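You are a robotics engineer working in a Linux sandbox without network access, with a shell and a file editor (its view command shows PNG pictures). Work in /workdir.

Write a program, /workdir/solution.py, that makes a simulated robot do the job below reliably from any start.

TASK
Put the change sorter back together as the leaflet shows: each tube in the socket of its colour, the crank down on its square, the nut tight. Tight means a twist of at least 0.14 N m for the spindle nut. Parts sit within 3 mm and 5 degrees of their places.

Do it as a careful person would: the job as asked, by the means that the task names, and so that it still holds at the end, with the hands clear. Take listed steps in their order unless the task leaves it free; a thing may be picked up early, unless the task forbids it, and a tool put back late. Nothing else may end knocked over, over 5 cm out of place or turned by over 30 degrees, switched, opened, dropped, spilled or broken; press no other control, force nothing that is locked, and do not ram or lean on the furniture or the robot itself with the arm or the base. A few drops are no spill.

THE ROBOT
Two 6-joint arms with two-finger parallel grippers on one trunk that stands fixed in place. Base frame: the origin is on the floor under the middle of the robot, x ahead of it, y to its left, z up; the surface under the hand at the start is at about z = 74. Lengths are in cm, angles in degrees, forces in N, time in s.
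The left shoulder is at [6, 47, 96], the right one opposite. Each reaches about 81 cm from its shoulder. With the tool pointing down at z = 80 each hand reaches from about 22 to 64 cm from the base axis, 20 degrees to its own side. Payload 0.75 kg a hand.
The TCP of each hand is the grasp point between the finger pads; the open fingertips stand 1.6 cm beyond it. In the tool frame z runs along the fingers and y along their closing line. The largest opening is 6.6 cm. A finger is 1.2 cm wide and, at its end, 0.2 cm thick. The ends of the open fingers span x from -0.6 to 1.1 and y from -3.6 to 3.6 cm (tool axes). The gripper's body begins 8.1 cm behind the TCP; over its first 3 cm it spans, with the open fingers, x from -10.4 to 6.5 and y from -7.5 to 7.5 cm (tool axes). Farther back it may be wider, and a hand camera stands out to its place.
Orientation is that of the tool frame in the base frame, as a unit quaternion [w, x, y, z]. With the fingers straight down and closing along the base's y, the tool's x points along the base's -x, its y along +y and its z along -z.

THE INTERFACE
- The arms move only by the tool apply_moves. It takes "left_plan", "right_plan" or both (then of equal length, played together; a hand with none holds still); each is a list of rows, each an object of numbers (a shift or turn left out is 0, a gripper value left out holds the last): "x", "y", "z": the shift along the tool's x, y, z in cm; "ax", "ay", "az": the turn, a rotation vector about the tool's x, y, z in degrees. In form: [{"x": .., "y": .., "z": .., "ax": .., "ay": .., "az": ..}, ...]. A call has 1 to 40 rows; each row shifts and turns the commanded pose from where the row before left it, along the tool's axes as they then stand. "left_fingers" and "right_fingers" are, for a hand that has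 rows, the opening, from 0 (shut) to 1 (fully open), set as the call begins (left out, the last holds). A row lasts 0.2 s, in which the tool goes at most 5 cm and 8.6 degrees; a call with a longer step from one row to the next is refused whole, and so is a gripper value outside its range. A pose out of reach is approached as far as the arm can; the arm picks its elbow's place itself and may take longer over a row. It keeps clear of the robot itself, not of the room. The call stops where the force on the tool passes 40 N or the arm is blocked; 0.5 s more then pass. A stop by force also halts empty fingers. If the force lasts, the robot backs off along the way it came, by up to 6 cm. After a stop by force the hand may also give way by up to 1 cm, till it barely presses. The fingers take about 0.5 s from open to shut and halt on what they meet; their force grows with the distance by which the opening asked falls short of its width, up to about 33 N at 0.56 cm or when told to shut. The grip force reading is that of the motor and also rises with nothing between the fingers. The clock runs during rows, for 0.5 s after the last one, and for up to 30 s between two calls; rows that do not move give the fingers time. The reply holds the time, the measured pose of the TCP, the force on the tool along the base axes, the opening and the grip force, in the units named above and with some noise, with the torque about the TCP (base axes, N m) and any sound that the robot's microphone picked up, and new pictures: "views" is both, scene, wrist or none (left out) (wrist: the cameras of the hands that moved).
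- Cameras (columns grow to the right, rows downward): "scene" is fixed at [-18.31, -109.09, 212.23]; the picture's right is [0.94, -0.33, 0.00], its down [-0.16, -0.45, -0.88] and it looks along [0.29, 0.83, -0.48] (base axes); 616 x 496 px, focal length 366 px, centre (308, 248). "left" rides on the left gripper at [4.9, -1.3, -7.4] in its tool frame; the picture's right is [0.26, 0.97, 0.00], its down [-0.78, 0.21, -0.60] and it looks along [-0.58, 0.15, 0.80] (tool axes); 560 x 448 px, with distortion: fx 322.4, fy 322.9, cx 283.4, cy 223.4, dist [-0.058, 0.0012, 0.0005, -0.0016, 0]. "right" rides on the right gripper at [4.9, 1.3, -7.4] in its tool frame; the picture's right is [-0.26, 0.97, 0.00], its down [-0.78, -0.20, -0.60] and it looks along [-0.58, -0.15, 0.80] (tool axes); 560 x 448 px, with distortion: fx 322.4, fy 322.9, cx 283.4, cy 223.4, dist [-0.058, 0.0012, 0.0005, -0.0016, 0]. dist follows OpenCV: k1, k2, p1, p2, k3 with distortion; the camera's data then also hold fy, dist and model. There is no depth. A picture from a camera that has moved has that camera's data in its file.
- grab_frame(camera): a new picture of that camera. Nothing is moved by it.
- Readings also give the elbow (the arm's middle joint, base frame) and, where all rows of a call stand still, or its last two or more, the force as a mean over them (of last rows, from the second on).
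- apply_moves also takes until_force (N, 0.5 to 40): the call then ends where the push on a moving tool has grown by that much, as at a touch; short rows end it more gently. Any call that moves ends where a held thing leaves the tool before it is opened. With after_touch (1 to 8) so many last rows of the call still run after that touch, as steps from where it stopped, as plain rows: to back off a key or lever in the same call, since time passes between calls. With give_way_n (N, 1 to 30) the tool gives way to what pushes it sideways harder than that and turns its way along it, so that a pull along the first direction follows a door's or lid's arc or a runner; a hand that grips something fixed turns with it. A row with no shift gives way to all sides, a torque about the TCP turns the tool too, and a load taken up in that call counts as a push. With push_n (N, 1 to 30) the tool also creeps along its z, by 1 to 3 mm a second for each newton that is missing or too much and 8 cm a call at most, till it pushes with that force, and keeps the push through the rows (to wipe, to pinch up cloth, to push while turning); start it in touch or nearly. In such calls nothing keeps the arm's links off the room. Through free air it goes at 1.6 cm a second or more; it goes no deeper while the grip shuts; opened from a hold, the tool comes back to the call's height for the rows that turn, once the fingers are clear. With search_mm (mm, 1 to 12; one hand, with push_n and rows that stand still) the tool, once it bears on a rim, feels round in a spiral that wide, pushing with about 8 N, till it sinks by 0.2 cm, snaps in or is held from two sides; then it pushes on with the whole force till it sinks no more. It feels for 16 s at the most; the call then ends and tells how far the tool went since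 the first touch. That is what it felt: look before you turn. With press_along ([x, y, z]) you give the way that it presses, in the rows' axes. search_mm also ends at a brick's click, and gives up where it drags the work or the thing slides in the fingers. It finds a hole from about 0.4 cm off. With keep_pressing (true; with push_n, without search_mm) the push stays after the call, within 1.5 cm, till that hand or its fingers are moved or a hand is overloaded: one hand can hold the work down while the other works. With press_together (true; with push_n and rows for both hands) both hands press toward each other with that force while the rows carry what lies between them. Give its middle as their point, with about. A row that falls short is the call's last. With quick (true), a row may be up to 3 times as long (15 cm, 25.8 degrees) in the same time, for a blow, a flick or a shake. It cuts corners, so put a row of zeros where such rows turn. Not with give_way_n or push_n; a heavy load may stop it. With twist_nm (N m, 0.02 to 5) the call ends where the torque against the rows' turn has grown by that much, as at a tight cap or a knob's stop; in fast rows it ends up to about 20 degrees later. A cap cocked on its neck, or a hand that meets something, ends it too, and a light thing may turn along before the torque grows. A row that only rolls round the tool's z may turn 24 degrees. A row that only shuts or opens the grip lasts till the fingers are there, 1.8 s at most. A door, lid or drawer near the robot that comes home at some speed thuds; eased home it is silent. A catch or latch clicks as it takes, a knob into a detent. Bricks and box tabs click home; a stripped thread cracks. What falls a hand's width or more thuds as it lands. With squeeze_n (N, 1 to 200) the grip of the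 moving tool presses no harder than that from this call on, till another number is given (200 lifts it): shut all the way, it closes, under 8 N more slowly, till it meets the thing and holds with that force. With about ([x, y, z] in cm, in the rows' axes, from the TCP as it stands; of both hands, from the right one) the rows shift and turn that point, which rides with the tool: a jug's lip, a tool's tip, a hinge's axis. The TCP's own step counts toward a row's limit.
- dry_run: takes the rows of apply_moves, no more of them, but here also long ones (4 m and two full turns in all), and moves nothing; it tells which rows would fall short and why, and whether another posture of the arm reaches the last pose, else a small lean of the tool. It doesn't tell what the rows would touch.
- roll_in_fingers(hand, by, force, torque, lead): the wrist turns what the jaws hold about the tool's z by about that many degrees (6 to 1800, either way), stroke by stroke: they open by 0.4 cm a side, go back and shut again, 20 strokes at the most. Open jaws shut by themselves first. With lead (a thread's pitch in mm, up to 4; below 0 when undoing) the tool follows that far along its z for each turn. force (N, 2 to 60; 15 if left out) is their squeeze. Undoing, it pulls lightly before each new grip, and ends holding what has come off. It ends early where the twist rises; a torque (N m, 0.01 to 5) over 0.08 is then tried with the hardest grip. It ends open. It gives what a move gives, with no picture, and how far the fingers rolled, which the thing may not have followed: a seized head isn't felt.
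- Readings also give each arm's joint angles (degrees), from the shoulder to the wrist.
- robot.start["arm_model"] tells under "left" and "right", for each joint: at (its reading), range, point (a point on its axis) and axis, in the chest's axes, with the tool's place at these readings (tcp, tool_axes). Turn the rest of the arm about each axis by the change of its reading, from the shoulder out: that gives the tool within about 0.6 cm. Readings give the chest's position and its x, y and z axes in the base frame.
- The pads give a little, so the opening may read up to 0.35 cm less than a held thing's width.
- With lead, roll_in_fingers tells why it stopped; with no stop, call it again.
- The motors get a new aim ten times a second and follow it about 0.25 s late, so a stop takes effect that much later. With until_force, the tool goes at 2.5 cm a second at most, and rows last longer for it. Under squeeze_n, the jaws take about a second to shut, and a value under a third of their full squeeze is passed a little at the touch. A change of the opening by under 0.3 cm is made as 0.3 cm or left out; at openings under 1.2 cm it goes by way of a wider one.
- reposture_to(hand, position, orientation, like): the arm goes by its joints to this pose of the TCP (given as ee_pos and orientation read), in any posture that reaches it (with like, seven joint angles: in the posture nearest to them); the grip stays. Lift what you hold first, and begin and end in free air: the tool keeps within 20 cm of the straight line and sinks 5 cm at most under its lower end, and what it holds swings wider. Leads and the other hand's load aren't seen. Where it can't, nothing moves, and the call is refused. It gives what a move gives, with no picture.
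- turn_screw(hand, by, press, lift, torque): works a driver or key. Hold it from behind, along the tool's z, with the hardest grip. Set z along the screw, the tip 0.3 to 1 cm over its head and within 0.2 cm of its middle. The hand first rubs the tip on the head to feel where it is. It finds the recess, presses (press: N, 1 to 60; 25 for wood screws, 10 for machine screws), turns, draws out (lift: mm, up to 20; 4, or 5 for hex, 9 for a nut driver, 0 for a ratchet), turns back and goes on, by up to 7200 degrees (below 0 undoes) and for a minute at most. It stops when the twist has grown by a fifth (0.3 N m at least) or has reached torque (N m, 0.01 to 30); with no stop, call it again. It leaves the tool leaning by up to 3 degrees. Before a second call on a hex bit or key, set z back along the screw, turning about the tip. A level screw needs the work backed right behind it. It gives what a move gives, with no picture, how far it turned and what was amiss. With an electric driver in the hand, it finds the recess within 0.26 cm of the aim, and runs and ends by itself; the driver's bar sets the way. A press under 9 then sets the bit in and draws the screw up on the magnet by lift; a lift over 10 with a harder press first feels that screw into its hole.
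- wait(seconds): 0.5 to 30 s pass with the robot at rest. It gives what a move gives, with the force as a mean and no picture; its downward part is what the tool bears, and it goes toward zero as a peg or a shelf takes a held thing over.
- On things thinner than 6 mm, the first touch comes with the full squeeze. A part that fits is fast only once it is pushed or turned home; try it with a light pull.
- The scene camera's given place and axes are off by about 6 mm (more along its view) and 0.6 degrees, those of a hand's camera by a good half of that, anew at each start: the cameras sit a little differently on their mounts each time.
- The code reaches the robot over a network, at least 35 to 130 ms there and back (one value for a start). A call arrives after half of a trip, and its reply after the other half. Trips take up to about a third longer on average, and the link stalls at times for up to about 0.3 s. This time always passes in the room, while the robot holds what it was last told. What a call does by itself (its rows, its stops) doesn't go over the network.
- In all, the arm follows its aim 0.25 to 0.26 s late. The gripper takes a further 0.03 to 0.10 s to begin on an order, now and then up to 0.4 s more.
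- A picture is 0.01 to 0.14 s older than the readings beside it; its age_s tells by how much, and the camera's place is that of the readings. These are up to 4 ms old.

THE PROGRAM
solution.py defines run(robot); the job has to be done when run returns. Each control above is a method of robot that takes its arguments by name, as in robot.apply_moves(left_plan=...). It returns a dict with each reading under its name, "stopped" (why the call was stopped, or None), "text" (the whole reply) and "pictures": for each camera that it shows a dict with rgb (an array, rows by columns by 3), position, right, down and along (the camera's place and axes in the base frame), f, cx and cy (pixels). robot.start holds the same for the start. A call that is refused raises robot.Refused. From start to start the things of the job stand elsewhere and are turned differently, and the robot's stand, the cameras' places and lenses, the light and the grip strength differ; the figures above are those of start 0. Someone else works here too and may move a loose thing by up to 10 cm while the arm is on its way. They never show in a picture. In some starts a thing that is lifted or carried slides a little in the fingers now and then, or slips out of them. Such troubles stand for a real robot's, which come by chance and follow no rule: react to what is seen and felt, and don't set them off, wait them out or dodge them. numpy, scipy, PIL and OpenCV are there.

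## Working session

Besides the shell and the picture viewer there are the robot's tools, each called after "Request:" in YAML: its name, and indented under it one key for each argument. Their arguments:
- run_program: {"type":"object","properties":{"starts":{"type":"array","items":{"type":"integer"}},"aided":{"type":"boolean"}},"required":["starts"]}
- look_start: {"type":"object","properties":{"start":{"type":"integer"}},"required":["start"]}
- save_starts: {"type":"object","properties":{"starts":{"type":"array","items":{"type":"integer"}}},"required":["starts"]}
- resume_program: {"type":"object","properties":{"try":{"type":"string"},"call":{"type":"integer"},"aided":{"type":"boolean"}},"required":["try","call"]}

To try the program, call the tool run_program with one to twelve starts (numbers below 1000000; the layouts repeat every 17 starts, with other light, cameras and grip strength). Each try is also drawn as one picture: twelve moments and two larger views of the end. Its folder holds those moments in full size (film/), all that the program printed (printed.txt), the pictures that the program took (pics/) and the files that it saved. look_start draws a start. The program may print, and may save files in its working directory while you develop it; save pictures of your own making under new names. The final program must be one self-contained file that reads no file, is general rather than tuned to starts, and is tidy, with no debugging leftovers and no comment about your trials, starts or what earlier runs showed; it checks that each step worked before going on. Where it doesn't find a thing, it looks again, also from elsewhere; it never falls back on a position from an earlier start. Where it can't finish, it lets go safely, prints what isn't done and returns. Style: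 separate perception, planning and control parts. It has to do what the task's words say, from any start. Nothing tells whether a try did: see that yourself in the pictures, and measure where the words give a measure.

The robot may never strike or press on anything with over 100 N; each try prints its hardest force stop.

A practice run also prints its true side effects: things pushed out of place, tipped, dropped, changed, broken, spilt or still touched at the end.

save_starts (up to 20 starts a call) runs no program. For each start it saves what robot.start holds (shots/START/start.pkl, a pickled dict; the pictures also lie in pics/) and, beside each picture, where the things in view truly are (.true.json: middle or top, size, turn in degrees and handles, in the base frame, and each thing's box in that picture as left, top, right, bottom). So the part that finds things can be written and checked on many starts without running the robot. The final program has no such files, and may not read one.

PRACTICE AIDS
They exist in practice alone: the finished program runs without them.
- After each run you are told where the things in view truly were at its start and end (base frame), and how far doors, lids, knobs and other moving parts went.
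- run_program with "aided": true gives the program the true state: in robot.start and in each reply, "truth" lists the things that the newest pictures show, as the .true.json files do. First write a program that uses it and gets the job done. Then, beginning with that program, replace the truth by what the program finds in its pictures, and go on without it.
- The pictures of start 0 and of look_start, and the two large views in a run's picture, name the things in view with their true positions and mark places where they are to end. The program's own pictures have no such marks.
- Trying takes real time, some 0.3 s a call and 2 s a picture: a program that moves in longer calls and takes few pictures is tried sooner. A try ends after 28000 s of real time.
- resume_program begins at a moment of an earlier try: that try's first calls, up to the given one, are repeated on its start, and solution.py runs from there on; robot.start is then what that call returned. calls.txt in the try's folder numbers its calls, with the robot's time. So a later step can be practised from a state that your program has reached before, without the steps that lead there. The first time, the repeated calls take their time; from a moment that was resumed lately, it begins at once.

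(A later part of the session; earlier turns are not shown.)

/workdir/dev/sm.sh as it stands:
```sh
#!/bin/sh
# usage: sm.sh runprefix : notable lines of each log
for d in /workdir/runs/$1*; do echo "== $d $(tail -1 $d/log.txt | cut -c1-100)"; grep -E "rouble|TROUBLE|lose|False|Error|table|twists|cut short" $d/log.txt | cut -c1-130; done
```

Request:
run_program:
  starts: [307,311,312,313,314,315,316,317,318,319,320,321]

```text
start 307: the program ran to its end; ended at 1520 s after 603 calls; force stops 0; side effects: none; picture: runs/037_start307/film.png
truly, at the start (base frame, cm): change sorter base middle [54.0, -0.4, 83.5], turned -6.0 degrees; dime tube middle [38.5, 35.0, 77.7], turned 16.0 degrees; penny tube middle [46.9, 41.7, 77.7], turned 174.0 degrees; nickel tube middle [51.2, 20.0, 77.7], turned -97.0 degrees; quarter tube middle [33.8, 2.6, 77.7], turned -138.0 degrees; front shield middle [69.4, 20.8, 78.2], turned -74.0 degrees; coin rail middle [36.2, 16.2, 74.8], turned -180.0 degrees; hopper bowl middle [52.9, -22.4, 75.9], turned -163.0 degrees; pocket disc middle [51.7, -44.9, 76.7], turned 21.0 degrees; hand crank middle [32.3, -17.6, 75.6], turned -24.0 degrees; spindle nut middle [41.3, -15.3, 74.7], turned 109.0 degrees
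truly, at the end (base frame, cm): change sorter base middle [54.0, -0.4, 83.5], turned -6.0 degrees; dime tube middle [47.9, -5.0, 79.7], turned -18.0 degrees; penny tube middle [51.5, -5.4, 79.7], turned -11.0 degrees; nickel tube middle [55.2, -5.8, 79.7], turned 140.0 degrees; quarter tube middle [59.0, -6.3, 79.7], turned 153.0 degrees; front shield middle [53.2, -8.3, 79.8], turned 174.0 degrees; coin rail middle [53.4, -6.5, 84.6], turned -6.0 degrees; hopper bowl middle [54.2, 0.8, 87.7], turned -6.0 degrees; pocket disc middle [54.1, 1.3, 89.0], turned -5.0 degrees; hand crank middle [54.1, 0.4, 92.5], turned -95.0 degrees; spindle nut middle [54.2, 1.3, 92.5], turned 161.0 degrees

start 311: the program ran to its end; ended at 1289 s after 521 calls; force stops 0; side effects: none; picture: runs/037_start311/film.png
truly, at the start (base frame, cm): change sorter base middle [46.8, -5.0, 83.5], turned -90.0 degrees; dime tube middle [42.0, 7.7, 77.7], turned -76.0 degrees; penny tube middle [33.1, -6.9, 77.7], turned 59.0 degrees; nickel tube middle [29.7, 0.4, 77.7], turned 13.0 degrees; quarter tube middle [44.9, 42.1, 77.7], turned -72.0 degrees; front shield middle [46.3, 19.0, 78.2], turned -110.0 degrees; coin rail middle [35.5, 16.7, 74.8], turned -83.0 degrees; hopper bowl middle [56.9, -27.3, 75.9], turned 56.0 degrees; pocket disc middle [59.3, -46.1, 76.7], turned 177.0 degrees; hand crank middle [31.3, -21.5, 75.6], turned 55.0 degrees; spindle nut middle [42.0, -31.4, 74.7], turned -11.0 degrees; shield stand middle [46.4, 19.0, 75.1], turned -110.0 degrees
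truly, at the end (base frame, cm): change sorter base middle [54.6, -10.6, 83.5], turned -92.0 degrees; dime tube middle [49.5, -4.8, 79.7], turned -81.0 degrees; penny tube middle [49.4, -8.5, 79.7], turned 43.0 degrees; nickel tube middle [49.2, -12.1, 79.7], turned -111.0 degrees; quarter tube middle [49.1, -16.0, 79.7], turned 133.0 degrees; front shield middle [46.7, -10.4, 79.8], turned -92.0 degrees; coin rail middle [48.5, -10.4, 84.6], turned -92.0 degrees; hopper bowl middle [55.8, -10.7, 87.7], turned -91.0 degrees; pocket disc middle [56.3, -10.7, 89.0], turned -106.0 degrees

start 312: the program ran to its end; ended at 1377 s after 566 calls; force stops 0; side effects: none; picture: runs/037_start312/film.png
truly, at the start (base frame, cm): change sorter base middle [56.8, 0.0, 83.5], turned -90.0 degrees; dime tube middle [43.4, -10.4, 77.7], turned -178.0 degrees; penny tube middle [49.9, 38.5, 77.7], turned 105.0 degrees; nickel tube middle [79.7, 30.6, 77.7], turned 90.0 degrees; quarter tube middle [44.3, 8.5, 77.7], turned 69.0 degrees; front shield middle [62.0, 24.8, 78.2], turned -102.0 degrees; coin rail middle [46.1, 24.2, 74.8], turned -47.0 degrees; hopper bowl middle [56.9, -21.1, 75.9], turned -86.0 degrees; pocket disc middle [48.0, -39.8, 76.7], turned -18.0 degrees; hand crank middle [42.3, -29.5, 75.6], turned 169.0 degrees; spindle nut middle [39.1, -5.3, 74.7], turned 161.0 degrees; shield stand middle [62.2, 24.8, 75.1], turned -102.0 degrees
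truly, at the end (base frame, cm): change sorter base middle [56.8, 0.0, 83.5], turned -90.0 degrees; dime tube middle [51.4, 5.6, 79.7], turned 120.0 degrees; penny tube middle [51.5, 2.0, 79.7], turned 134.0 degrees; nickel tube middle [51.5, -1.7, 79.7], turned 74.0 degrees; quarter tube middle [51.4, -5.6, 79.7], turned 86.0 degrees; front shield middle [48.8, 0.0, 79.8], turned -90.0 degrees; coin rail middle [50.6, 0.0, 84.6], turned -90.0 degrees; hopper bowl middle [58.1, 0.0, 87.7], turned -91.0 degrees; pocket disc middle [58.5, 0.0, 89.0], turned -76.0 degrees; hand crank middle [57.7, -0.2, 92.5], turned -167.0 degrees; spindle nut middle [58.5, 0.0, 92.5], turned -123.0 degrees

start 313: the program ran to its end; ended at 486 s after 114 calls; force stops 0; side effects: none; picture: runs/037_start313/film.png
truly, at the start (base frame, cm): change sorter base middle [46.0, 2.3, 83.5], turned -86.0 degrees; dime tube middle [29.9, 31.3, 77.7], turned 167.0 degrees; penny tube middle [51.0, 29.9, 77.7], turned -18.0 degrees; nickel tube middle [32.1, 21.6, 77.7], turned -146.0 degrees; quarter tube middle [50.6, 43.5, 77.7], turned -39.0 degrees; front shield middle [62.1, 26.9, 78.2], turned -64.0 degrees; coin rail middle [42.3, 25.4, 74.8], turned -94.0 degrees; hopper bowl middle [41.8, -20.8, 75.9], turned 121.0 degrees; pocket disc middle [59.7, -34.0, 76.7], turned 85.0 degrees; hand crank middle [36.6, -37.0, 75.6], turned -76.0 degrees; spindle nut middle [28.9, -6.1, 74.7], turned 80.0 degrees; shield stand middle [62.3, 27.0, 75.1], turned -64.0 degrees
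truly, at the end (base frame, cm): change sorter base middle [52.3, -3.8, 83.5], turned -86.0 degrees; dime tube middle [29.9, 31.3, 77.7], turned 167.0 degrees; penny tube middle [51.0, 29.9, 77.7], turned -18.0 degrees; nickel tube middle [32.1, 21.6, 77.7], turned -146.0 degrees; quarter tube middle [50.6, 43.5, 77.7], turned -39.0 degrees; front shield middle [62.1, 26.9, 78.2], turned -64.0 degrees; coin rail middle [42.3, 25.4, 74.8], turned -94.0 degrees; hopper bowl middle [41.8, -20.8, 75.9], turned 121.0 degrees; pocket disc middle [59.7, -34.0, 76.7], turned 85.0 degrees; hand crank middle [36.6, -37.0, 75.6], turned -76.0 degrees
Stopped: not found: base, quarter tube, stand, shield, rail.

start 314: the program ran to its end; ended at 1237 s after 519 calls; force stops 0; side effects: none; picture: runs/037_start314/film.png
truly, at the start (base frame, cm): change sorter base middle [56.6, -4.2, 83.5], turned -112.0 degrees; dime tube middle [42.5, 19.1, 77.7], turned -168.0 degrees; penny tube middle [50.3, 36.9, 77.7], turned 16.0 degrees; nickel tube middle [33.2, 23.4, 77.7], turned 123.0 degrees; quarter tube middle [61.1, 25.5, 77.7], turned -97.0 degrees; front shield middle [68.1, 18.1, 78.2], turned -95.0 degrees; coin rail middle [36.6, 1.6, 74.8], turned -72.0 degrees; hopper bowl middle [58.9, -37.9, 75.9], turned 150.0 degrees; pocket disc middle [37.9, -35.8, 76.7], turned -169.0 degrees; hand crank middle [34.7, -17.3, 75.6], turned 97.0 degrees; spindle nut middle [40.3, -25.9, 74.7], turned -167.0 degrees; shield stand middle [68.3, 18.1, 75.1], turned -95.0 degrees
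truly, at the end (base frame, cm): change sorter base middle [56.5, -4.3, 83.5], turned -113.0 degrees; dime tube middle [53.7, 3.0, 79.7], turned -45.0 degrees; penny tube middle [52.5, -0.4, 79.7], turned 82.0 degrees; nickel tube middle [51.0, -3.8, 79.7], turned 3.0 degrees; quarter tube middle [49.5, -7.3, 79.7], turned -105.0 degrees; front shield middle [49.3, -1.2, 79.8], turned -113.0 degrees; coin rail middle [50.8, -2.0, 84.6], turned -112.0 degrees; hopper bowl middle [57.7, -4.7, 87.7], turned -114.0 degrees; pocket disc middle [58.0, -5.0, 89.0], turned -53.0 degrees; hand crank middle [57.4, -5.4, 92.5], turned -142.0 degrees

start 315: the program ran to its end; ended at 1195 s after 470 calls; force stops 0; side effects: none; picture: runs/037_start315/film.png
truly, at the start (base frame, cm): change sorter base middle [49.1, 1.9, 83.5], turned -45.0 degrees; dime tube middle [61.8, 18.6, 77.7], turned -48.0 degrees; penny tube middle [30.7, 13.4, 77.7], turned -175.0 degrees; nickel tube middle [28.1, 18.5, 77.7], turned -120.0 degrees; quarter tube middle [28.8, 5.7, 77.7], turned -121.0 degrees; front shield middle [55.1, 28.3, 78.2], turned -90.0 degrees; coin rail middle [42.9, 25.3, 74.8], turned 126.0 degrees; hopper bowl middle [52.7, -21.0, 75.9], turned -103.0 degrees; pocket disc middle [51.5, -46.1, 76.7], turned 33.0 degrees; hand crank middle [39.7, -24.7, 75.6], turned -86.0 degrees; spindle nut middle [50.3, -32.4, 74.7], turned -156.0 degrees; shield stand middle [55.2, 28.3, 75.1], turned -90.0 degrees
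truly, at the end (base frame, cm): change sorter base middle [49.0, 1.9, 83.5], turned -46.0 degrees; dime tube middle [41.3, 2.2, 79.7], turned -53.0 degrees; penny tube middle [43.8, -0.4, 79.7], turned 151.0 degrees; nickel tube middle [46.4, -3.1, 79.7], turned 157.0 degrees; quarter tube middle [49.1, -5.9, 79.7], turned 179.0 degrees; front shield middle [43.4, -3.6, 79.8], turned -46.0 degrees; coin rail middle [44.6, -2.3, 84.6], turned -46.0 degrees; hopper bowl middle [49.9, 2.8, 87.7], turned -47.0 degrees; pocket disc middle [50.2, 3.0, 89.0], turned 179.0 degrees; hand crank middle [50.3, 3.9, 92.5], turned 88.0 degrees; spindle nut middle [50.2, 3.1, 92.5], turned -9.0 degrees

start 316: the program ran to its end; ended at 1217 s after 488 calls; force stops 0; side effects: none; picture: runs/037_start316/film.png
truly, at the start (base frame, cm): change sorter base middle [50.5, -0.3, 83.5], turned -86.0 degrees; dime tube middle [35.7, 6.1, 77.7], turned 157.0 degrees; penny tube middle [40.9, -16.4, 77.7], turned 82.0 degrees; nickel tube middle [37.0, 10.9, 77.7], turned 72.0 degrees; quarter tube middle [35.5, 22.6, 77.7], turned 106.0 degrees; front shield middle [54.2, 21.3, 78.2], turned -84.0 degrees; coin rail middle [44.7, 22.3, 74.8], turned 84.0 degrees; hopper bowl middle [53.0, -21.0, 75.9], turned -76.0 degrees; pocket disc middle [56.4, -36.2, 76.7], turned -63.0 degrees; hand crank middle [39.8, -37.4, 75.6], turned 79.0 degrees; spindle nut middle [33.4, -12.3, 74.7], turned -180.0 degrees; shield stand middle [54.4, 21.3, 75.1], turned -84.0 degrees
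truly, at the end (base frame, cm): change sorter base middle [50.5, -0.3, 83.5], turned -86.0 degrees; dime tube middle [44.9, 5.0, 79.7], turned 132.0 degrees; penny tube middle [45.1, 1.3, 79.7], turned 115.0 degrees; nickel tube middle [45.4, -2.3, 79.7], turned 14.0 degrees; quarter tube middle [45.6, -6.3, 79.7], turned -11.0 degrees; front shield middle [42.6, -0.9, 79.8], turned -86.0 degrees; coin rail middle [44.4, -0.7, 84.6], turned -86.0 degrees; hopper bowl middle [51.8, -0.3, 87.7], turned -87.0 degrees; pocket disc middle [52.3, -0.2, 89.0], turned 35.0 degrees; hand crank middle [51.6, -0.6, 92.5], turned -142.0 degrees; spindle nut middle [52.2, -0.2, 92.5], turned -60.0 degrees

start 317: the program ran to its end; ended at 1293 s after 522 calls; force stops 0; side effects: none; picture: runs/037_start317/film.png
truly, at the start (base frame, cm): change sorter base middle [53.7, 2.8, 83.5], turned -105.0 degrees; dime tube middle [38.2, 28.2, 77.7], turned 53.0 degrees; penny tube middle [36.2, 3.9, 77.7], turned -118.0 degrees; nickel tube middle [40.2, 20.7, 77.7], turned 72.0 degrees; quarter tube middle [43.3, 32.7, 77.7], turned -23.0 degrees; front shield middle [72.1, 24.3, 78.2], turned -110.0 degrees; coin rail middle [50.3, 25.4, 74.8], turned -93.0 degrees; hopper bowl middle [52.0, -24.5, 75.9], turned -8.0 degrees; pocket disc middle [58.2, -42.8, 76.7], turned 4.0 degrees; hand crank middle [36.4, -14.0, 75.6], turned 17.0 degrees; spindle nut middle [48.0, -35.7, 74.7], turned 126.0 degrees
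truly, at the end (base frame, cm): change sorter base middle [53.6, 2.8, 83.5], turned -104.0 degrees; dime tube middle [49.8, 9.6, 79.7], turned -129.0 degrees; penny tube middle [49.0, 6.1, 79.7], turned -89.0 degrees; nickel tube middle [48.2, 2.5, 79.7], turned -39.0 degrees; quarter tube middle [47.2, -1.3, 79.7], turned -154.0 degrees; front shield middle [46.0, 4.8, 79.8], turned -104.0 degrees; coin rail middle [47.6, 4.3, 84.6], turned -104.0 degrees; hopper bowl middle [54.9, 2.4, 87.7], turned -103.0 degrees; pocket disc middle [55.3, 2.5, 89.0], turned 107.0 degrees; hand crank middle [56.1, 2.8, 92.5], turned 19.0 degrees; spindle nut middle [55.3, 2.4, 92.5], turned -123.0 degrees

start 318: the program ran to its end; ended at 1085 s after 340 calls; force stops 0; side effects: sorter rotor on the floor; picture: runs/037_start318/film.png
truly, at the start (base frame, cm): change sorter base middle [54.9, 11.9, 83.5], turned -112.0 degrees; dime tube middle [33.5, 39.8, 77.7], turned 34.0 degrees; penny tube middle [35.8, 25.6, 77.7], turned -10.0 degrees; nickel tube middle [35.4, 30.7, 77.7], turned -52.0 degrees; quarter tube middle [37.8, 15.4, 77.7], turned -177.0 degrees; front shield middle [66.5, 37.0, 78.2], turned -115.0 degrees; coin rail middle [45.9, 40.0, 74.8], turned -115.0 degrees; hopper bowl middle [51.0, -14.8, 75.9], turned -81.0 degrees; pocket disc middle [50.3, -30.0, 76.7], turned -46.0 degrees; hand crank middle [38.7, -12.4, 75.6], turned 101.0 degrees; spindle nut middle [45.4, -4.4, 74.7], turned -94.0 degrees; shield stand middle [66.6, 37.0, 75.1], turned -115.0 degrees
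truly, at the end (base frame, cm): change sorter base middle [54.9, 11.9, 83.5], turned -112.0 degrees; dime tube middle [52.0, 19.1, 79.7], turned 72.0 degrees; penny tube middle [50.7, 15.8, 79.7], turned 116.0 degrees; nickel tube middle [49.3, 12.3, 79.7], turned 13.0 degrees; quarter tube middle [47.8, 8.8, 79.7], turned 129.0 degrees; front shield middle [47.5, 14.9, 79.8], turned 68.0 degrees; coin rail middle [49.3, 14.3, 84.6], turned -112.0 degrees; hopper bowl middle [56.1, 11.5, 87.7], turned -112.0 degrees; hand crank middle [38.7, -12.4, 75.6], turned 101.0 degrees; spindle nut middle [45.4, -4.4, 74.7], turned -94.0 degrees
Stopped: not found: disc.

start 319: the program ran to its end; ended at 1390 s after 507 calls; force stops 0; side effects: none; picture: runs/037_start319/film.png
truly, at the start (base frame, cm): change sorter base middle [45.2, 4.8, 83.5], turned -84.0 degrees; dime tube middle [48.9, 19.3, 77.7], turned 114.0 degrees; penny tube middle [37.9, 32.2, 77.7], turned -122.0 degrees; nickel tube middle [33.1, 33.1, 77.7], turned 17.0 degrees; quarter tube middle [59.1, 5.8, 77.7], turned -90.0 degrees; front shield middle [56.9, 29.9, 78.2], turned -103.0 degrees; coin rail middle [46.7, 31.9, 74.8], turned -98.0 degrees; hopper bowl middle [52.4, -20.2, 75.9], turned 89.0 degrees; pocket disc middle [37.2, -36.8, 76.7], turned 68.0 degrees; hand crank middle [30.5, 17.4, 75.6], turned 102.0 degrees; spindle nut middle [40.6, -15.2, 74.7], turned 87.0 degrees; shield stand middle [57.0, 29.9, 75.1], turned -103.0 degrees
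truly, at the end (base frame, cm): change sorter base middle [45.2, 4.9, 83.5], turned -83.0 degrees; dime tube middle [39.2, 9.7, 79.7], turned 63.0 degrees; penny tube middle [39.6, 6.2, 79.7], turned 33.0 degrees; nickel tube middle [40.1, 2.6, 79.7], turned 150.0 degrees; quarter tube middle [40.7, -1.3, 79.7], turned -74.0 degrees; front shield middle [37.4, 3.9, 79.8], turned -83.0 degrees; coin rail middle [39.1, 4.1, 84.6], turned -83.0 degrees; hopper bowl middle [46.5, 5.1, 87.7], turned -83.0 degrees; pocket disc middle [46.8, 5.1, 89.0], turned 6.0 degrees; hand crank middle [46.8, 5.9, 92.5], turned 96.0 degrees; spindle nut middle [46.9, 5.1, 92.5], turned 12.0 degrees

start 320: the program ran to its end; ended at 1194 s after 499 calls; force stops 0; side effects: none; picture: runs/037_start320/film.png
truly, at the start (base frame, cm): change sorter base middle [54.9, -3.0, 83.5], turned -95.0 degrees; dime tube middle [53.3, 44.3, 77.7], turned -83.0 degrees; penny tube middle [35.7, 40.5, 77.7], turned 107.0 degrees; nickel tube middle [39.1, 9.3, 77.7], turned -42.0 degrees; quarter tube middle [32.2, 13.0, 77.7], turned -52.0 degrees; front shield middle [63.4, 17.5, 78.2], turned -97.0 degrees; coin rail middle [46.2, 24.9, 74.8], turned -69.0 degrees; hopper bowl middle [47.2, -24.5, 75.9], turned -38.0 degrees; pocket disc middle [59.6, -40.9, 76.7], turned -95.0 degrees; hand crank middle [43.3, -43.1, 75.6], turned -43.0 degrees; spindle nut middle [38.5, -6.6, 74.7], turned -63.0 degrees; shield stand middle [63.5, 17.4, 75.1], turned -97.0 degrees
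truly, at the end (base frame, cm): change sorter base middle [55.2, -3.9, 83.5], turned -101.0 degrees; penny tube middle [50.4, -0.9, 79.7], turned -173.0 degrees; quarter tube middle [49.0, -8.4, 79.7], turned -26.0 degrees; front shield middle [47.5, -2.4, 79.8], turned -101.0 degrees; coin rail middle [49.2, -2.7, 84.6], turned -101.0 degrees; hopper bowl middle [56.4, -4.2, 87.7], turned -100.0 degrees; pocket disc middle [56.8, -4.2, 89.0], turned -114.0 degrees; hand crank middle [56.5, -4.9, 92.5], turned -114.0 degrees

start 321: the program ran to its end; ended at 1211 s after 492 calls; force stops 0; side effects: none; picture: runs/037_start321/film.png
truly, at the start (base frame, cm): change sorter base middle [50.8, 4.2, 83.5], turned -86.0 degrees; dime tube middle [28.9, 33.2, 77.7], turned 101.0 degrees; penny tube middle [30.4, 27.6, 77.7], turned -73.0 degrees; nickel tube middle [34.2, 43.1, 77.7], turned 43.0 degrees; quarter tube middle [52.4, 32.5, 77.7], turned 154.0 degrees; front shield middle [60.7, 32.6, 78.2], turned -80.0 degrees; coin rail middle [44.2, 30.2, 74.8], turned -87.0 degrees; hopper bowl middle [60.8, -14.8, 75.9], turned 75.0 degrees; pocket disc middle [40.0, -14.6, 76.7], turned -26.0 degrees; hand crank middle [30.5, 3.3, 75.6], turned -89.0 degrees; spindle nut middle [38.3, -36.1, 74.7], turned -60.0 degrees; shield stand middle [60.9, 32.6, 75.1], turned -80.0 degrees
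truly, at the end (base frame, cm): change sorter base middle [50.8, 4.2, 83.5], turned -86.0 degrees; dime tube middle [45.2, 9.4, 79.7], turned -74.0 degrees; penny tube middle [45.4, 5.9, 79.7], turned 172.0 degrees; nickel tube middle [45.6, 2.2, 79.7], turned -87.0 degrees; quarter tube middle [45.8, -1.8, 79.7], turned 52.0 degrees; front shield middle [42.9, 3.7, 79.8], turned -86.0 degrees; coin rail middle [44.6, 3.9, 84.6], turned -86.0 degrees; hopper bowl middle [52.2, 4.3, 87.7], turned -86.0 degrees; pocket disc middle [52.5, 4.3, 89.0], turned -26.0 degrees; hand crank middle [53.2, 3.8, 92.5], turned -26.0 degrees
```

```bash
cd /workdir; ls runs | tail -30; sh dev/sm.sh 037 2>&1 | head -120
```

```text
033_start49
034_start62
035_start54
035_start56
035_start58
035_start59
035_start61
035_start66
035_start68
035_start70
035_start72
035_start74
035_start80
035_start81
036_start102
036_start104
036_start105
036_start106
037_start307
037_start311
037_start312
037_start313
037_start314
037_start315
037_start316
037_start317
037_start318
037_start319
037_start320
037_start321
== /workdir/runs/037_start307 603 1520 UNDONE []
 39   98 pick dime tube left 2.58 lean 10 tip 0 table
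 50  145 station dime tube table left 0.87 0.00
 81  215 pick nickel tube left 3.33 lean 10 tip 0 table
 91  250 station nickel tube table left 0.69 0.00
119  319 landed nickel tube 0 [0.28 0.09 1.16 | 0.2 -2.0 -0.1] 0.13 False
125  328 landed nickel tube 1 [0.25 0.06 1.16 | -0.1 -1.8 0.4] 0.13 False
135  344 pick penny tube left 4.72 lean 10 tip 0 table
144  383 station penny tube table left 0.56 0.00
217  550 pick rail left 2.65 lean 10 tip 0 table
226  569 station rail table left 0.55 0.00
258  644 pick bowl right 3.46 lean 0 tip 0 table
267  669 station bowl table right 0.48 0.00
352  853 landed crank 0 [-0.12 0.18 0.83 | 0.0 0.6 -0.2] 0.03 False
547 1418 strokes False -0.01 []
554 1427 twists [0.07 0.02 0.07 0.06 0.03 0.   0.08] 0.00
564 1442 twists [ 0.06  0.02  0.04  0.06 -0.01 -0.01  0.  ] 0.06
572 1461 strokes False -0.04 [0.06]
580 1472 twists [ 0.08  0.17  0.18  0.19  0.06  0.05 -0.01] 0.06
583 1477 strokes False -0.04 [0.06 0.19]
585 1481 twists [0.27] 0.06
588 1485 strokes False -0.04 [0.06 0.19 0.27]
591 1490 twists [0.36] 0.06
594 1493 strokes False -0.04 [0.06 0.19 0.27 0.36]
== /workdir/runs/037_start311 521 1289 UNDONE []
 33   87 trouble the base is not where it was
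 35   89 lose base
 38  104 station quarter tube table left 0.53 0.00
 46  119 pick quarter tube left 1.15 lean 10 tip 0 table
 56  155 station quarter tube table left 0.86 0.00
207  507 landed rail 0 [-0.03 0.25 1.29 | 1.4 0.1 -0.2] 0.03 False
213  516 landed rail 1 [-0.07 0.03 1.03 | 0.2 -0.1 0.2] -0.23 False
223  532 pick bowl right 2.24 lean 0 tip 0 table
233  559 station bowl table right 0.39 0.00
290  671 landed disc 0 [-0.02 -0.10 6.82 | 0.1 -0.2 0.0] 0.00 False
471 1200 strokes False 0.02 []
478 1208 twists [0.1  0.06 0.05 0.05 0.04 0.06 0.07] 0.00
488 1223 twists [ 0.08  0.2   0.21  0.2   0.07 -0.06  0.15] 0.06
491 1228 strokes False 0.01 [0.21]
499 1240 twists [ 0.14  0.11  0.16  0.2   0.05 -0.05  0.12] 0.06
502 1245 strokes False 0.02 [0.21 0.2 ]
504 1248 twists [0.27] 0.06
507 1252 strokes False -0.00 [0.21 0.2  0.27]
509 1255 twists [0.33] 0.06
512 1258 strokes False 0.00 [0.21 0.2  0.27 0.33]
== /workdir/runs/037_start312 566 1377 UNDONE []
 34   88 landed quarter tube 0 [0.57 -0.10 1.11 | -0.2 -4.1 -0.2] 0.08 False
 90  225 released nickel tube True [-0.05 -0.27 -0.34 | -3.5 -2.3 -0.0] False
155  371 trouble the base is not where it was
157  374 lose base
247  588 landed crank 0 [-0.12 0.04 0.85 | -0.3 0.0 0.0] 0.05 False
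276  674 landed nut 0 [-0.03 0.01 0.22 | -0.1 0.2 0.0] -0.21 False
498 1230 strokes False 0.06 []
505 1240 twists [0.07 0.07 0.05 0.06 0.04 0.06 0.1 ] 0.00
515 1255 twists [ 0.16  0.08 -0.01  0.13  0.    0.07  0.  ] 0.06
545 1331 strokes False 0.06 [0.16]
547 1335 twists [0.29] 0.06
550 1338 strokes False 0.06 [0.16 0.29]
554 1344 twists [0.23 0.24] 0.06
557 1348 strokes False 0.06 [0.16 0.29 0.24]
== /workdir/runs/037_start313 114  486 UNDONE ['quarter tube', 'dime tube', 'nickel tube', 'penny tube', 'shield', 'rail', 'bowl',
 10   25 lose base
 10   25 lose stand
 24   72 trouble the quarter tube is not where it was
 26   74 lose quarter tube
 38  124 lose stand
 78  308 lose rail
 94  384 lose base
108  473 lose base
== /workdir/runs/037_start314 519 1237 UNDONE []
155  345 landed rail 0 [-0.26 0.06 1.20 | 0.3 -0.1 0.2] -0.06 False
238  520 landed crank 0 [-0.06 -0.09 0.83 | -0.0 0.5 -0.2] 0.03 False
243  529 landed crank 1 [-0.05 -0.12 0.82 | -0.0 0.6 1.1] 0.02 False
248  537 landed crank 2 [-0.08 -0.35 0.83 | -0.1 0.4 1.0] 0.03 False
472 1145 stroke False
483 1172 strokes False 0.01 []
490 1181 twists [0.1  0.09 0.05 0.02 0.03 0.04 0.12] 0.00
495 1190 twists [0.2  0.24] 0.05
498 1194 strokes False 0.02 [0.24]
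507 1206 twists [0.07 0.21 0.21 0.13 0.08 0.07 0.27] 0.05
510 1212 strokes False 0.00 [0.24 0.27]
== /workdir/runs/037_start315 470 1195 UNDONE []
179  435 trouble in seat the bowl jams
180  437 trouble the bowl jams
191  455 trouble in seat the bowl jams
192  458 trouble the bowl jams
202  474 landed bowl 0 [0.13 0.00 7.16 | 0.3 0.5 -0.3] -0.09 False
208  483 landed bowl 1 [0.16 0.25 7.24 | 2.4 -0.3 0.0] -0.01 False
229  521 trouble the disc is not where it was
233  528 trouble the disc is not where it was
235  530 lose disc
240  550 found disc table [ 43.41 -47.18   0.02] z [-0. -0.  1.] yaw 32.75 1.17
436 1130 strokes False -0.03 []
443 1140 twists [0.1  0.09 0.05 0.04 0.05 0.03 0.02] 0.00
450 1152 twists [0.12 0.2  0.18 0.28] 0.05
453 1156 strokes False -0.03 [0.28]
458 1164 twists [0.2  0.13 0.   0.26] 0.05
461 1168 strokes False -0.03 [0.28 0.26]
== /workdir/runs/037_start316 488 1217 UNDONE []
446 1144 strokes False 0.02 []
453 1153 twists [0.07 0.06 0.07 0.03 0.   0.05 0.08] 0.00
463 1167 twists [0.17 0.11 0.17 0.21 0.18 0.16 0.09] 0.06
466 1173 strokes False 0.00 [0.21]
470 1179 twists [0.22 0.26] 0.06
473 1183 strokes False 0.01 [0.21 0.26]
476 1187 twists [0.22 0.28] 0.06
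479 1191 strokes False 0.01 [0.21 0.26 0.28]
== /workdir/runs/037_start317 522 1293 UNDONE []
138  308 trouble the rail is not where it was
140  310 lose rail
150  362 found rail table [56.45 23.28 -0.22] z [-0.03  0.01  1.  ] yaw -93.76 1.95
197  481 landed bowl 0 [0.03 0.01 0.66 | 0.5 0.4 0.4] -0.03 False
224  530 landed disc 0 [0.05 -0.09 6.79 | -0.2 -0.4 0.0] -0.03 False
230  539 landed disc 1 [-0.05 -0.04 6.59 | 0.5 -0.9 0.3] -0.23 False
262  595 landed crank 0 [-0.05 0.07 0.81 | -0.1 -0.5 0.4] 0.01 False
272  611 pick nut right 19.10 lean 10 tip 0 table
282  646 station nut table right 0.60 0.00
478 1211 stroke False
485 1222 stroke False
492 1237 strokes False 0.02 []
```

```bash
cd /workdir; wc -l src/*
```

```text
   223 src/a_geometry.py
   195 src/b_parts.py
   167 src/c_robot.py
   244 src/d_perception.py
   503 src/d_world.py
   303 src/e_planning.py
   119 src/f_control.py
   187 src/g_workbench.py
   196 src/h_delivery.py
   149 src/i_tightening.py
   230 src/j_assembly.py
  2516 total
```

```bash
cd /workdir; sh dev/sm.sh 037 2>&1 | tail -n +120; cat runs/037_start313/log.txt | head -150
```

```text
492 1237 strokes False 0.02 []
499 1246 twists [0.11 0.04 0.04 0.07 0.07 0.05 0.03] 0.00
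505 1256 twists [0.2  0.13 0.26] 0.05
508 1260 strokes False 0.02 [0.26]
510 1264 twists [0.24] 0.05
513 1268 strokes False 0.02 [0.26 0.24]
== /workdir/runs/037_start318 340 1085 UNDONE ['disc', 'crank', 'nut']
 79  192 landed nickel tube 0 [0.40 0.07 1.08 | -0.0 -2.9 0.3] 0.05 False
158  362 pick bowl right 2.14 lean 25 tip 0 table
168  386 station bowl table right 1.02 0.00
195  450 landed bowl 0 [0.05 -0.29 7.28 | -4.9 -1.3 0.1] 0.03 False
201  459 landed bowl 1 [-0.04 -0.08 7.31 | -2.0 -1.2 0.3] 0.06 False
206  467 landed bowl 2 [-0.09 0.02 7.45 | -0.6 -0.6 -1.1] 0.20 False
211  474 landed bowl 3 [0.01 0.05 7.52 | 0.7 -0.6 1.3] 0.27 False
228  501 pick disc right 2.49 lean 10 tip 0 table
238  542 station disc table right 0.44 0.00
246  558 released disc False [0.00 0.00 0.00 | 0.0 0.0 0.0] True
248  562 released disc False [0.00 0.00 0.00 | 0.0 0.0 0.0] True
250  572 released disc False [0.00 0.00 0.00 | 0.0 -0.0 0.0] True
252  577 lose disc
== /workdir/runs/037_start319 507 1390 UNDONE []
 17   51 pick quarter tube left 5.84 lean 50 tip 0 table
 26   90 station quarter tube table left 1.29 0.00
122  324 landed penny tube 0 [-0.09 0.01 0.83 | -0.1 -0.1 -0.1] -0.20 False
140  362 trouble the left arm was stopped (stopped in row 6 (left hand): the held thing left the tool; the commanded pose is now t
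141  363 lose shield
197  509 pick bowl right 3.20 lean 0 tip 0 table
207  539 station bowl table right 0.39 0.00
290  725 landed crank 0 [-0.04 -0.10 0.83 | -0.1 0.3 -0.1] 0.03 False
300  742 pick nut right 13.01 lean 0 tip 0 table
309  786 trouble the right arm was stopped (stopped in row 6 (right hand): the held thing left the tool; the commanded pose is now
311  788 lose nut
318  810 found nut table [ 41.05 -12.94   0.09] z [0.05 0.01 1.  ] yaw 62.17 1.47
318  810 pick nut right 13.19 lean 20 tip 0 table
327  852 station nut table right 0.49 0.00
477 1334 strokes False 0.03 []
484 1344 twists [0.06 0.08 0.08 0.05 0.04 0.02 0.03] 0.00
489 1352 twists [0.18 0.27] 0.05
492 1356 strokes False 0.02 [0.27]
495 1361 twists [0.14 0.28] 0.05
498 1365 strokes False 0.02 [0.27 0.28]
== /workdir/runs/037_start320 499 1194 UNDONE []
 82  199 landed nickel tube 0 [-0.08 0.25 1.12 | 0.2 0.1 -0.2] 0.09 False
150  332 trouble the left arm was stopped (stopped in row 5 (left hand): the held thing left the tool; the commanded pose is now t
151  333 lose rail
159  359 found rail table [45.32 25.31 -0.01] z [0.01 0.   1.  ] yaw -70.22 1.35
213  478 released bowl True [0.02 -0.05 0.31 | 3.6 -0.0 1.6] False
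215  485 released bowl True [0.03 -0.03 0.26 | 3.6 0.2 3.1] False
217  491 released bowl True [0.07 -0.04 0.23 | 3.6 -0.5 1.5] False
238  536 trouble in seat the bowl jams
239  539 trouble the bowl jams
259  570 landed bowl 0 [-0.14 0.02 0.50 | 1.4 0.2 -0.2] -0.19 False
457 1117 strokes False 0.01 []
464 1126 twists [0.04 0.06 0.02 0.04 0.04 0.06 0.05] 0.00
474 1141 twists [0.01 0.03 0.15 0.2  0.21 0.22 0.17] 0.04
477 1147 strokes False -0.01 [0.22]
481 1153 twists [0.04 0.31] 0.04
484 1158 strokes False -0.01 [0.22 0.31]
487 1163 twists [0.1  0.28] 0.04
490 1167 strokes False -0.01 [0.22 0.31 0.28]
== /workdir/runs/037_start321 492 1211 UNDONE []
157  363 pick bowl right 4.00 lean 20 tip 0 table
166  388 station bowl table right 0.45 0.00
193  452 landed bowl 0 [-0.24 0.16 7.66 | 0.3 1.1 -0.3] 0.41 False
199  461 landed bowl 1 [-0.02 0.25 7.62 | 0.6 1.1 -0.3] 0.37 False
205  470 landed bowl 2 [-0.11 0.28 7.58 | 1.7 1.6 0.0] 0.33 False
211  478 landed bowl 3 [-0.07 0.21 7.57 | 0.9 1.0 0.4] 0.32 False
224  498 landed bowl 0 [-0.01 0.06 0.84 | 1.3 0.6 0.4] 0.15 False
229  506 landed bowl 1 [0.04 0.05 0.60 | 1.3 1.4 0.3] -0.09 False
286  620 pick nut right 16.32 lean 0 tip 0 table
295  656 station nut table right 0.32 0.00
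446 1130 strokes False 0.02 []
453 1139 twists [0.06 0.07 0.09 0.09 0.05 0.01 0.05] 0.00
463 1154 twists [ 0.04  0.17  0.23  0.16  0.11 -0.02 -0.01] 0.06
466 1160 strokes False 0.01 [0.23]
472 1168 twists [0.16 0.1  0.07 0.26] 0.06
475 1172 strokes False 0.02 [0.23 0.26]
480 1180 twists [0.23 0.12 0.03 0.3 ] 0.06
483 1184 strokes False 0.01 [0.23 0.26 0.3 ]
  0    0 drops {}
 10   25 lose base
 10   25 lose stand
 22   64 CHECKPOINT surveyed
 22   64 pick quarter tube left 8.24 lean 50 tip 0 base
 24   72 trouble the quarter tube is not where it was
 26   74 lose quarter tube
 38  124 lose stand
 78  308 lose rail
 94  384 lose base
108  473 lose base
110  478 DEFEAT quarter tube not found: base, quarter tube, stand, shield, rail
114  486 UNDONE ['quarter tube', 'dime tube', 'nickel tube', 'penny tube', 'shield', 'rail', 'bowl', 'disc', 'crank', 'nut']
```

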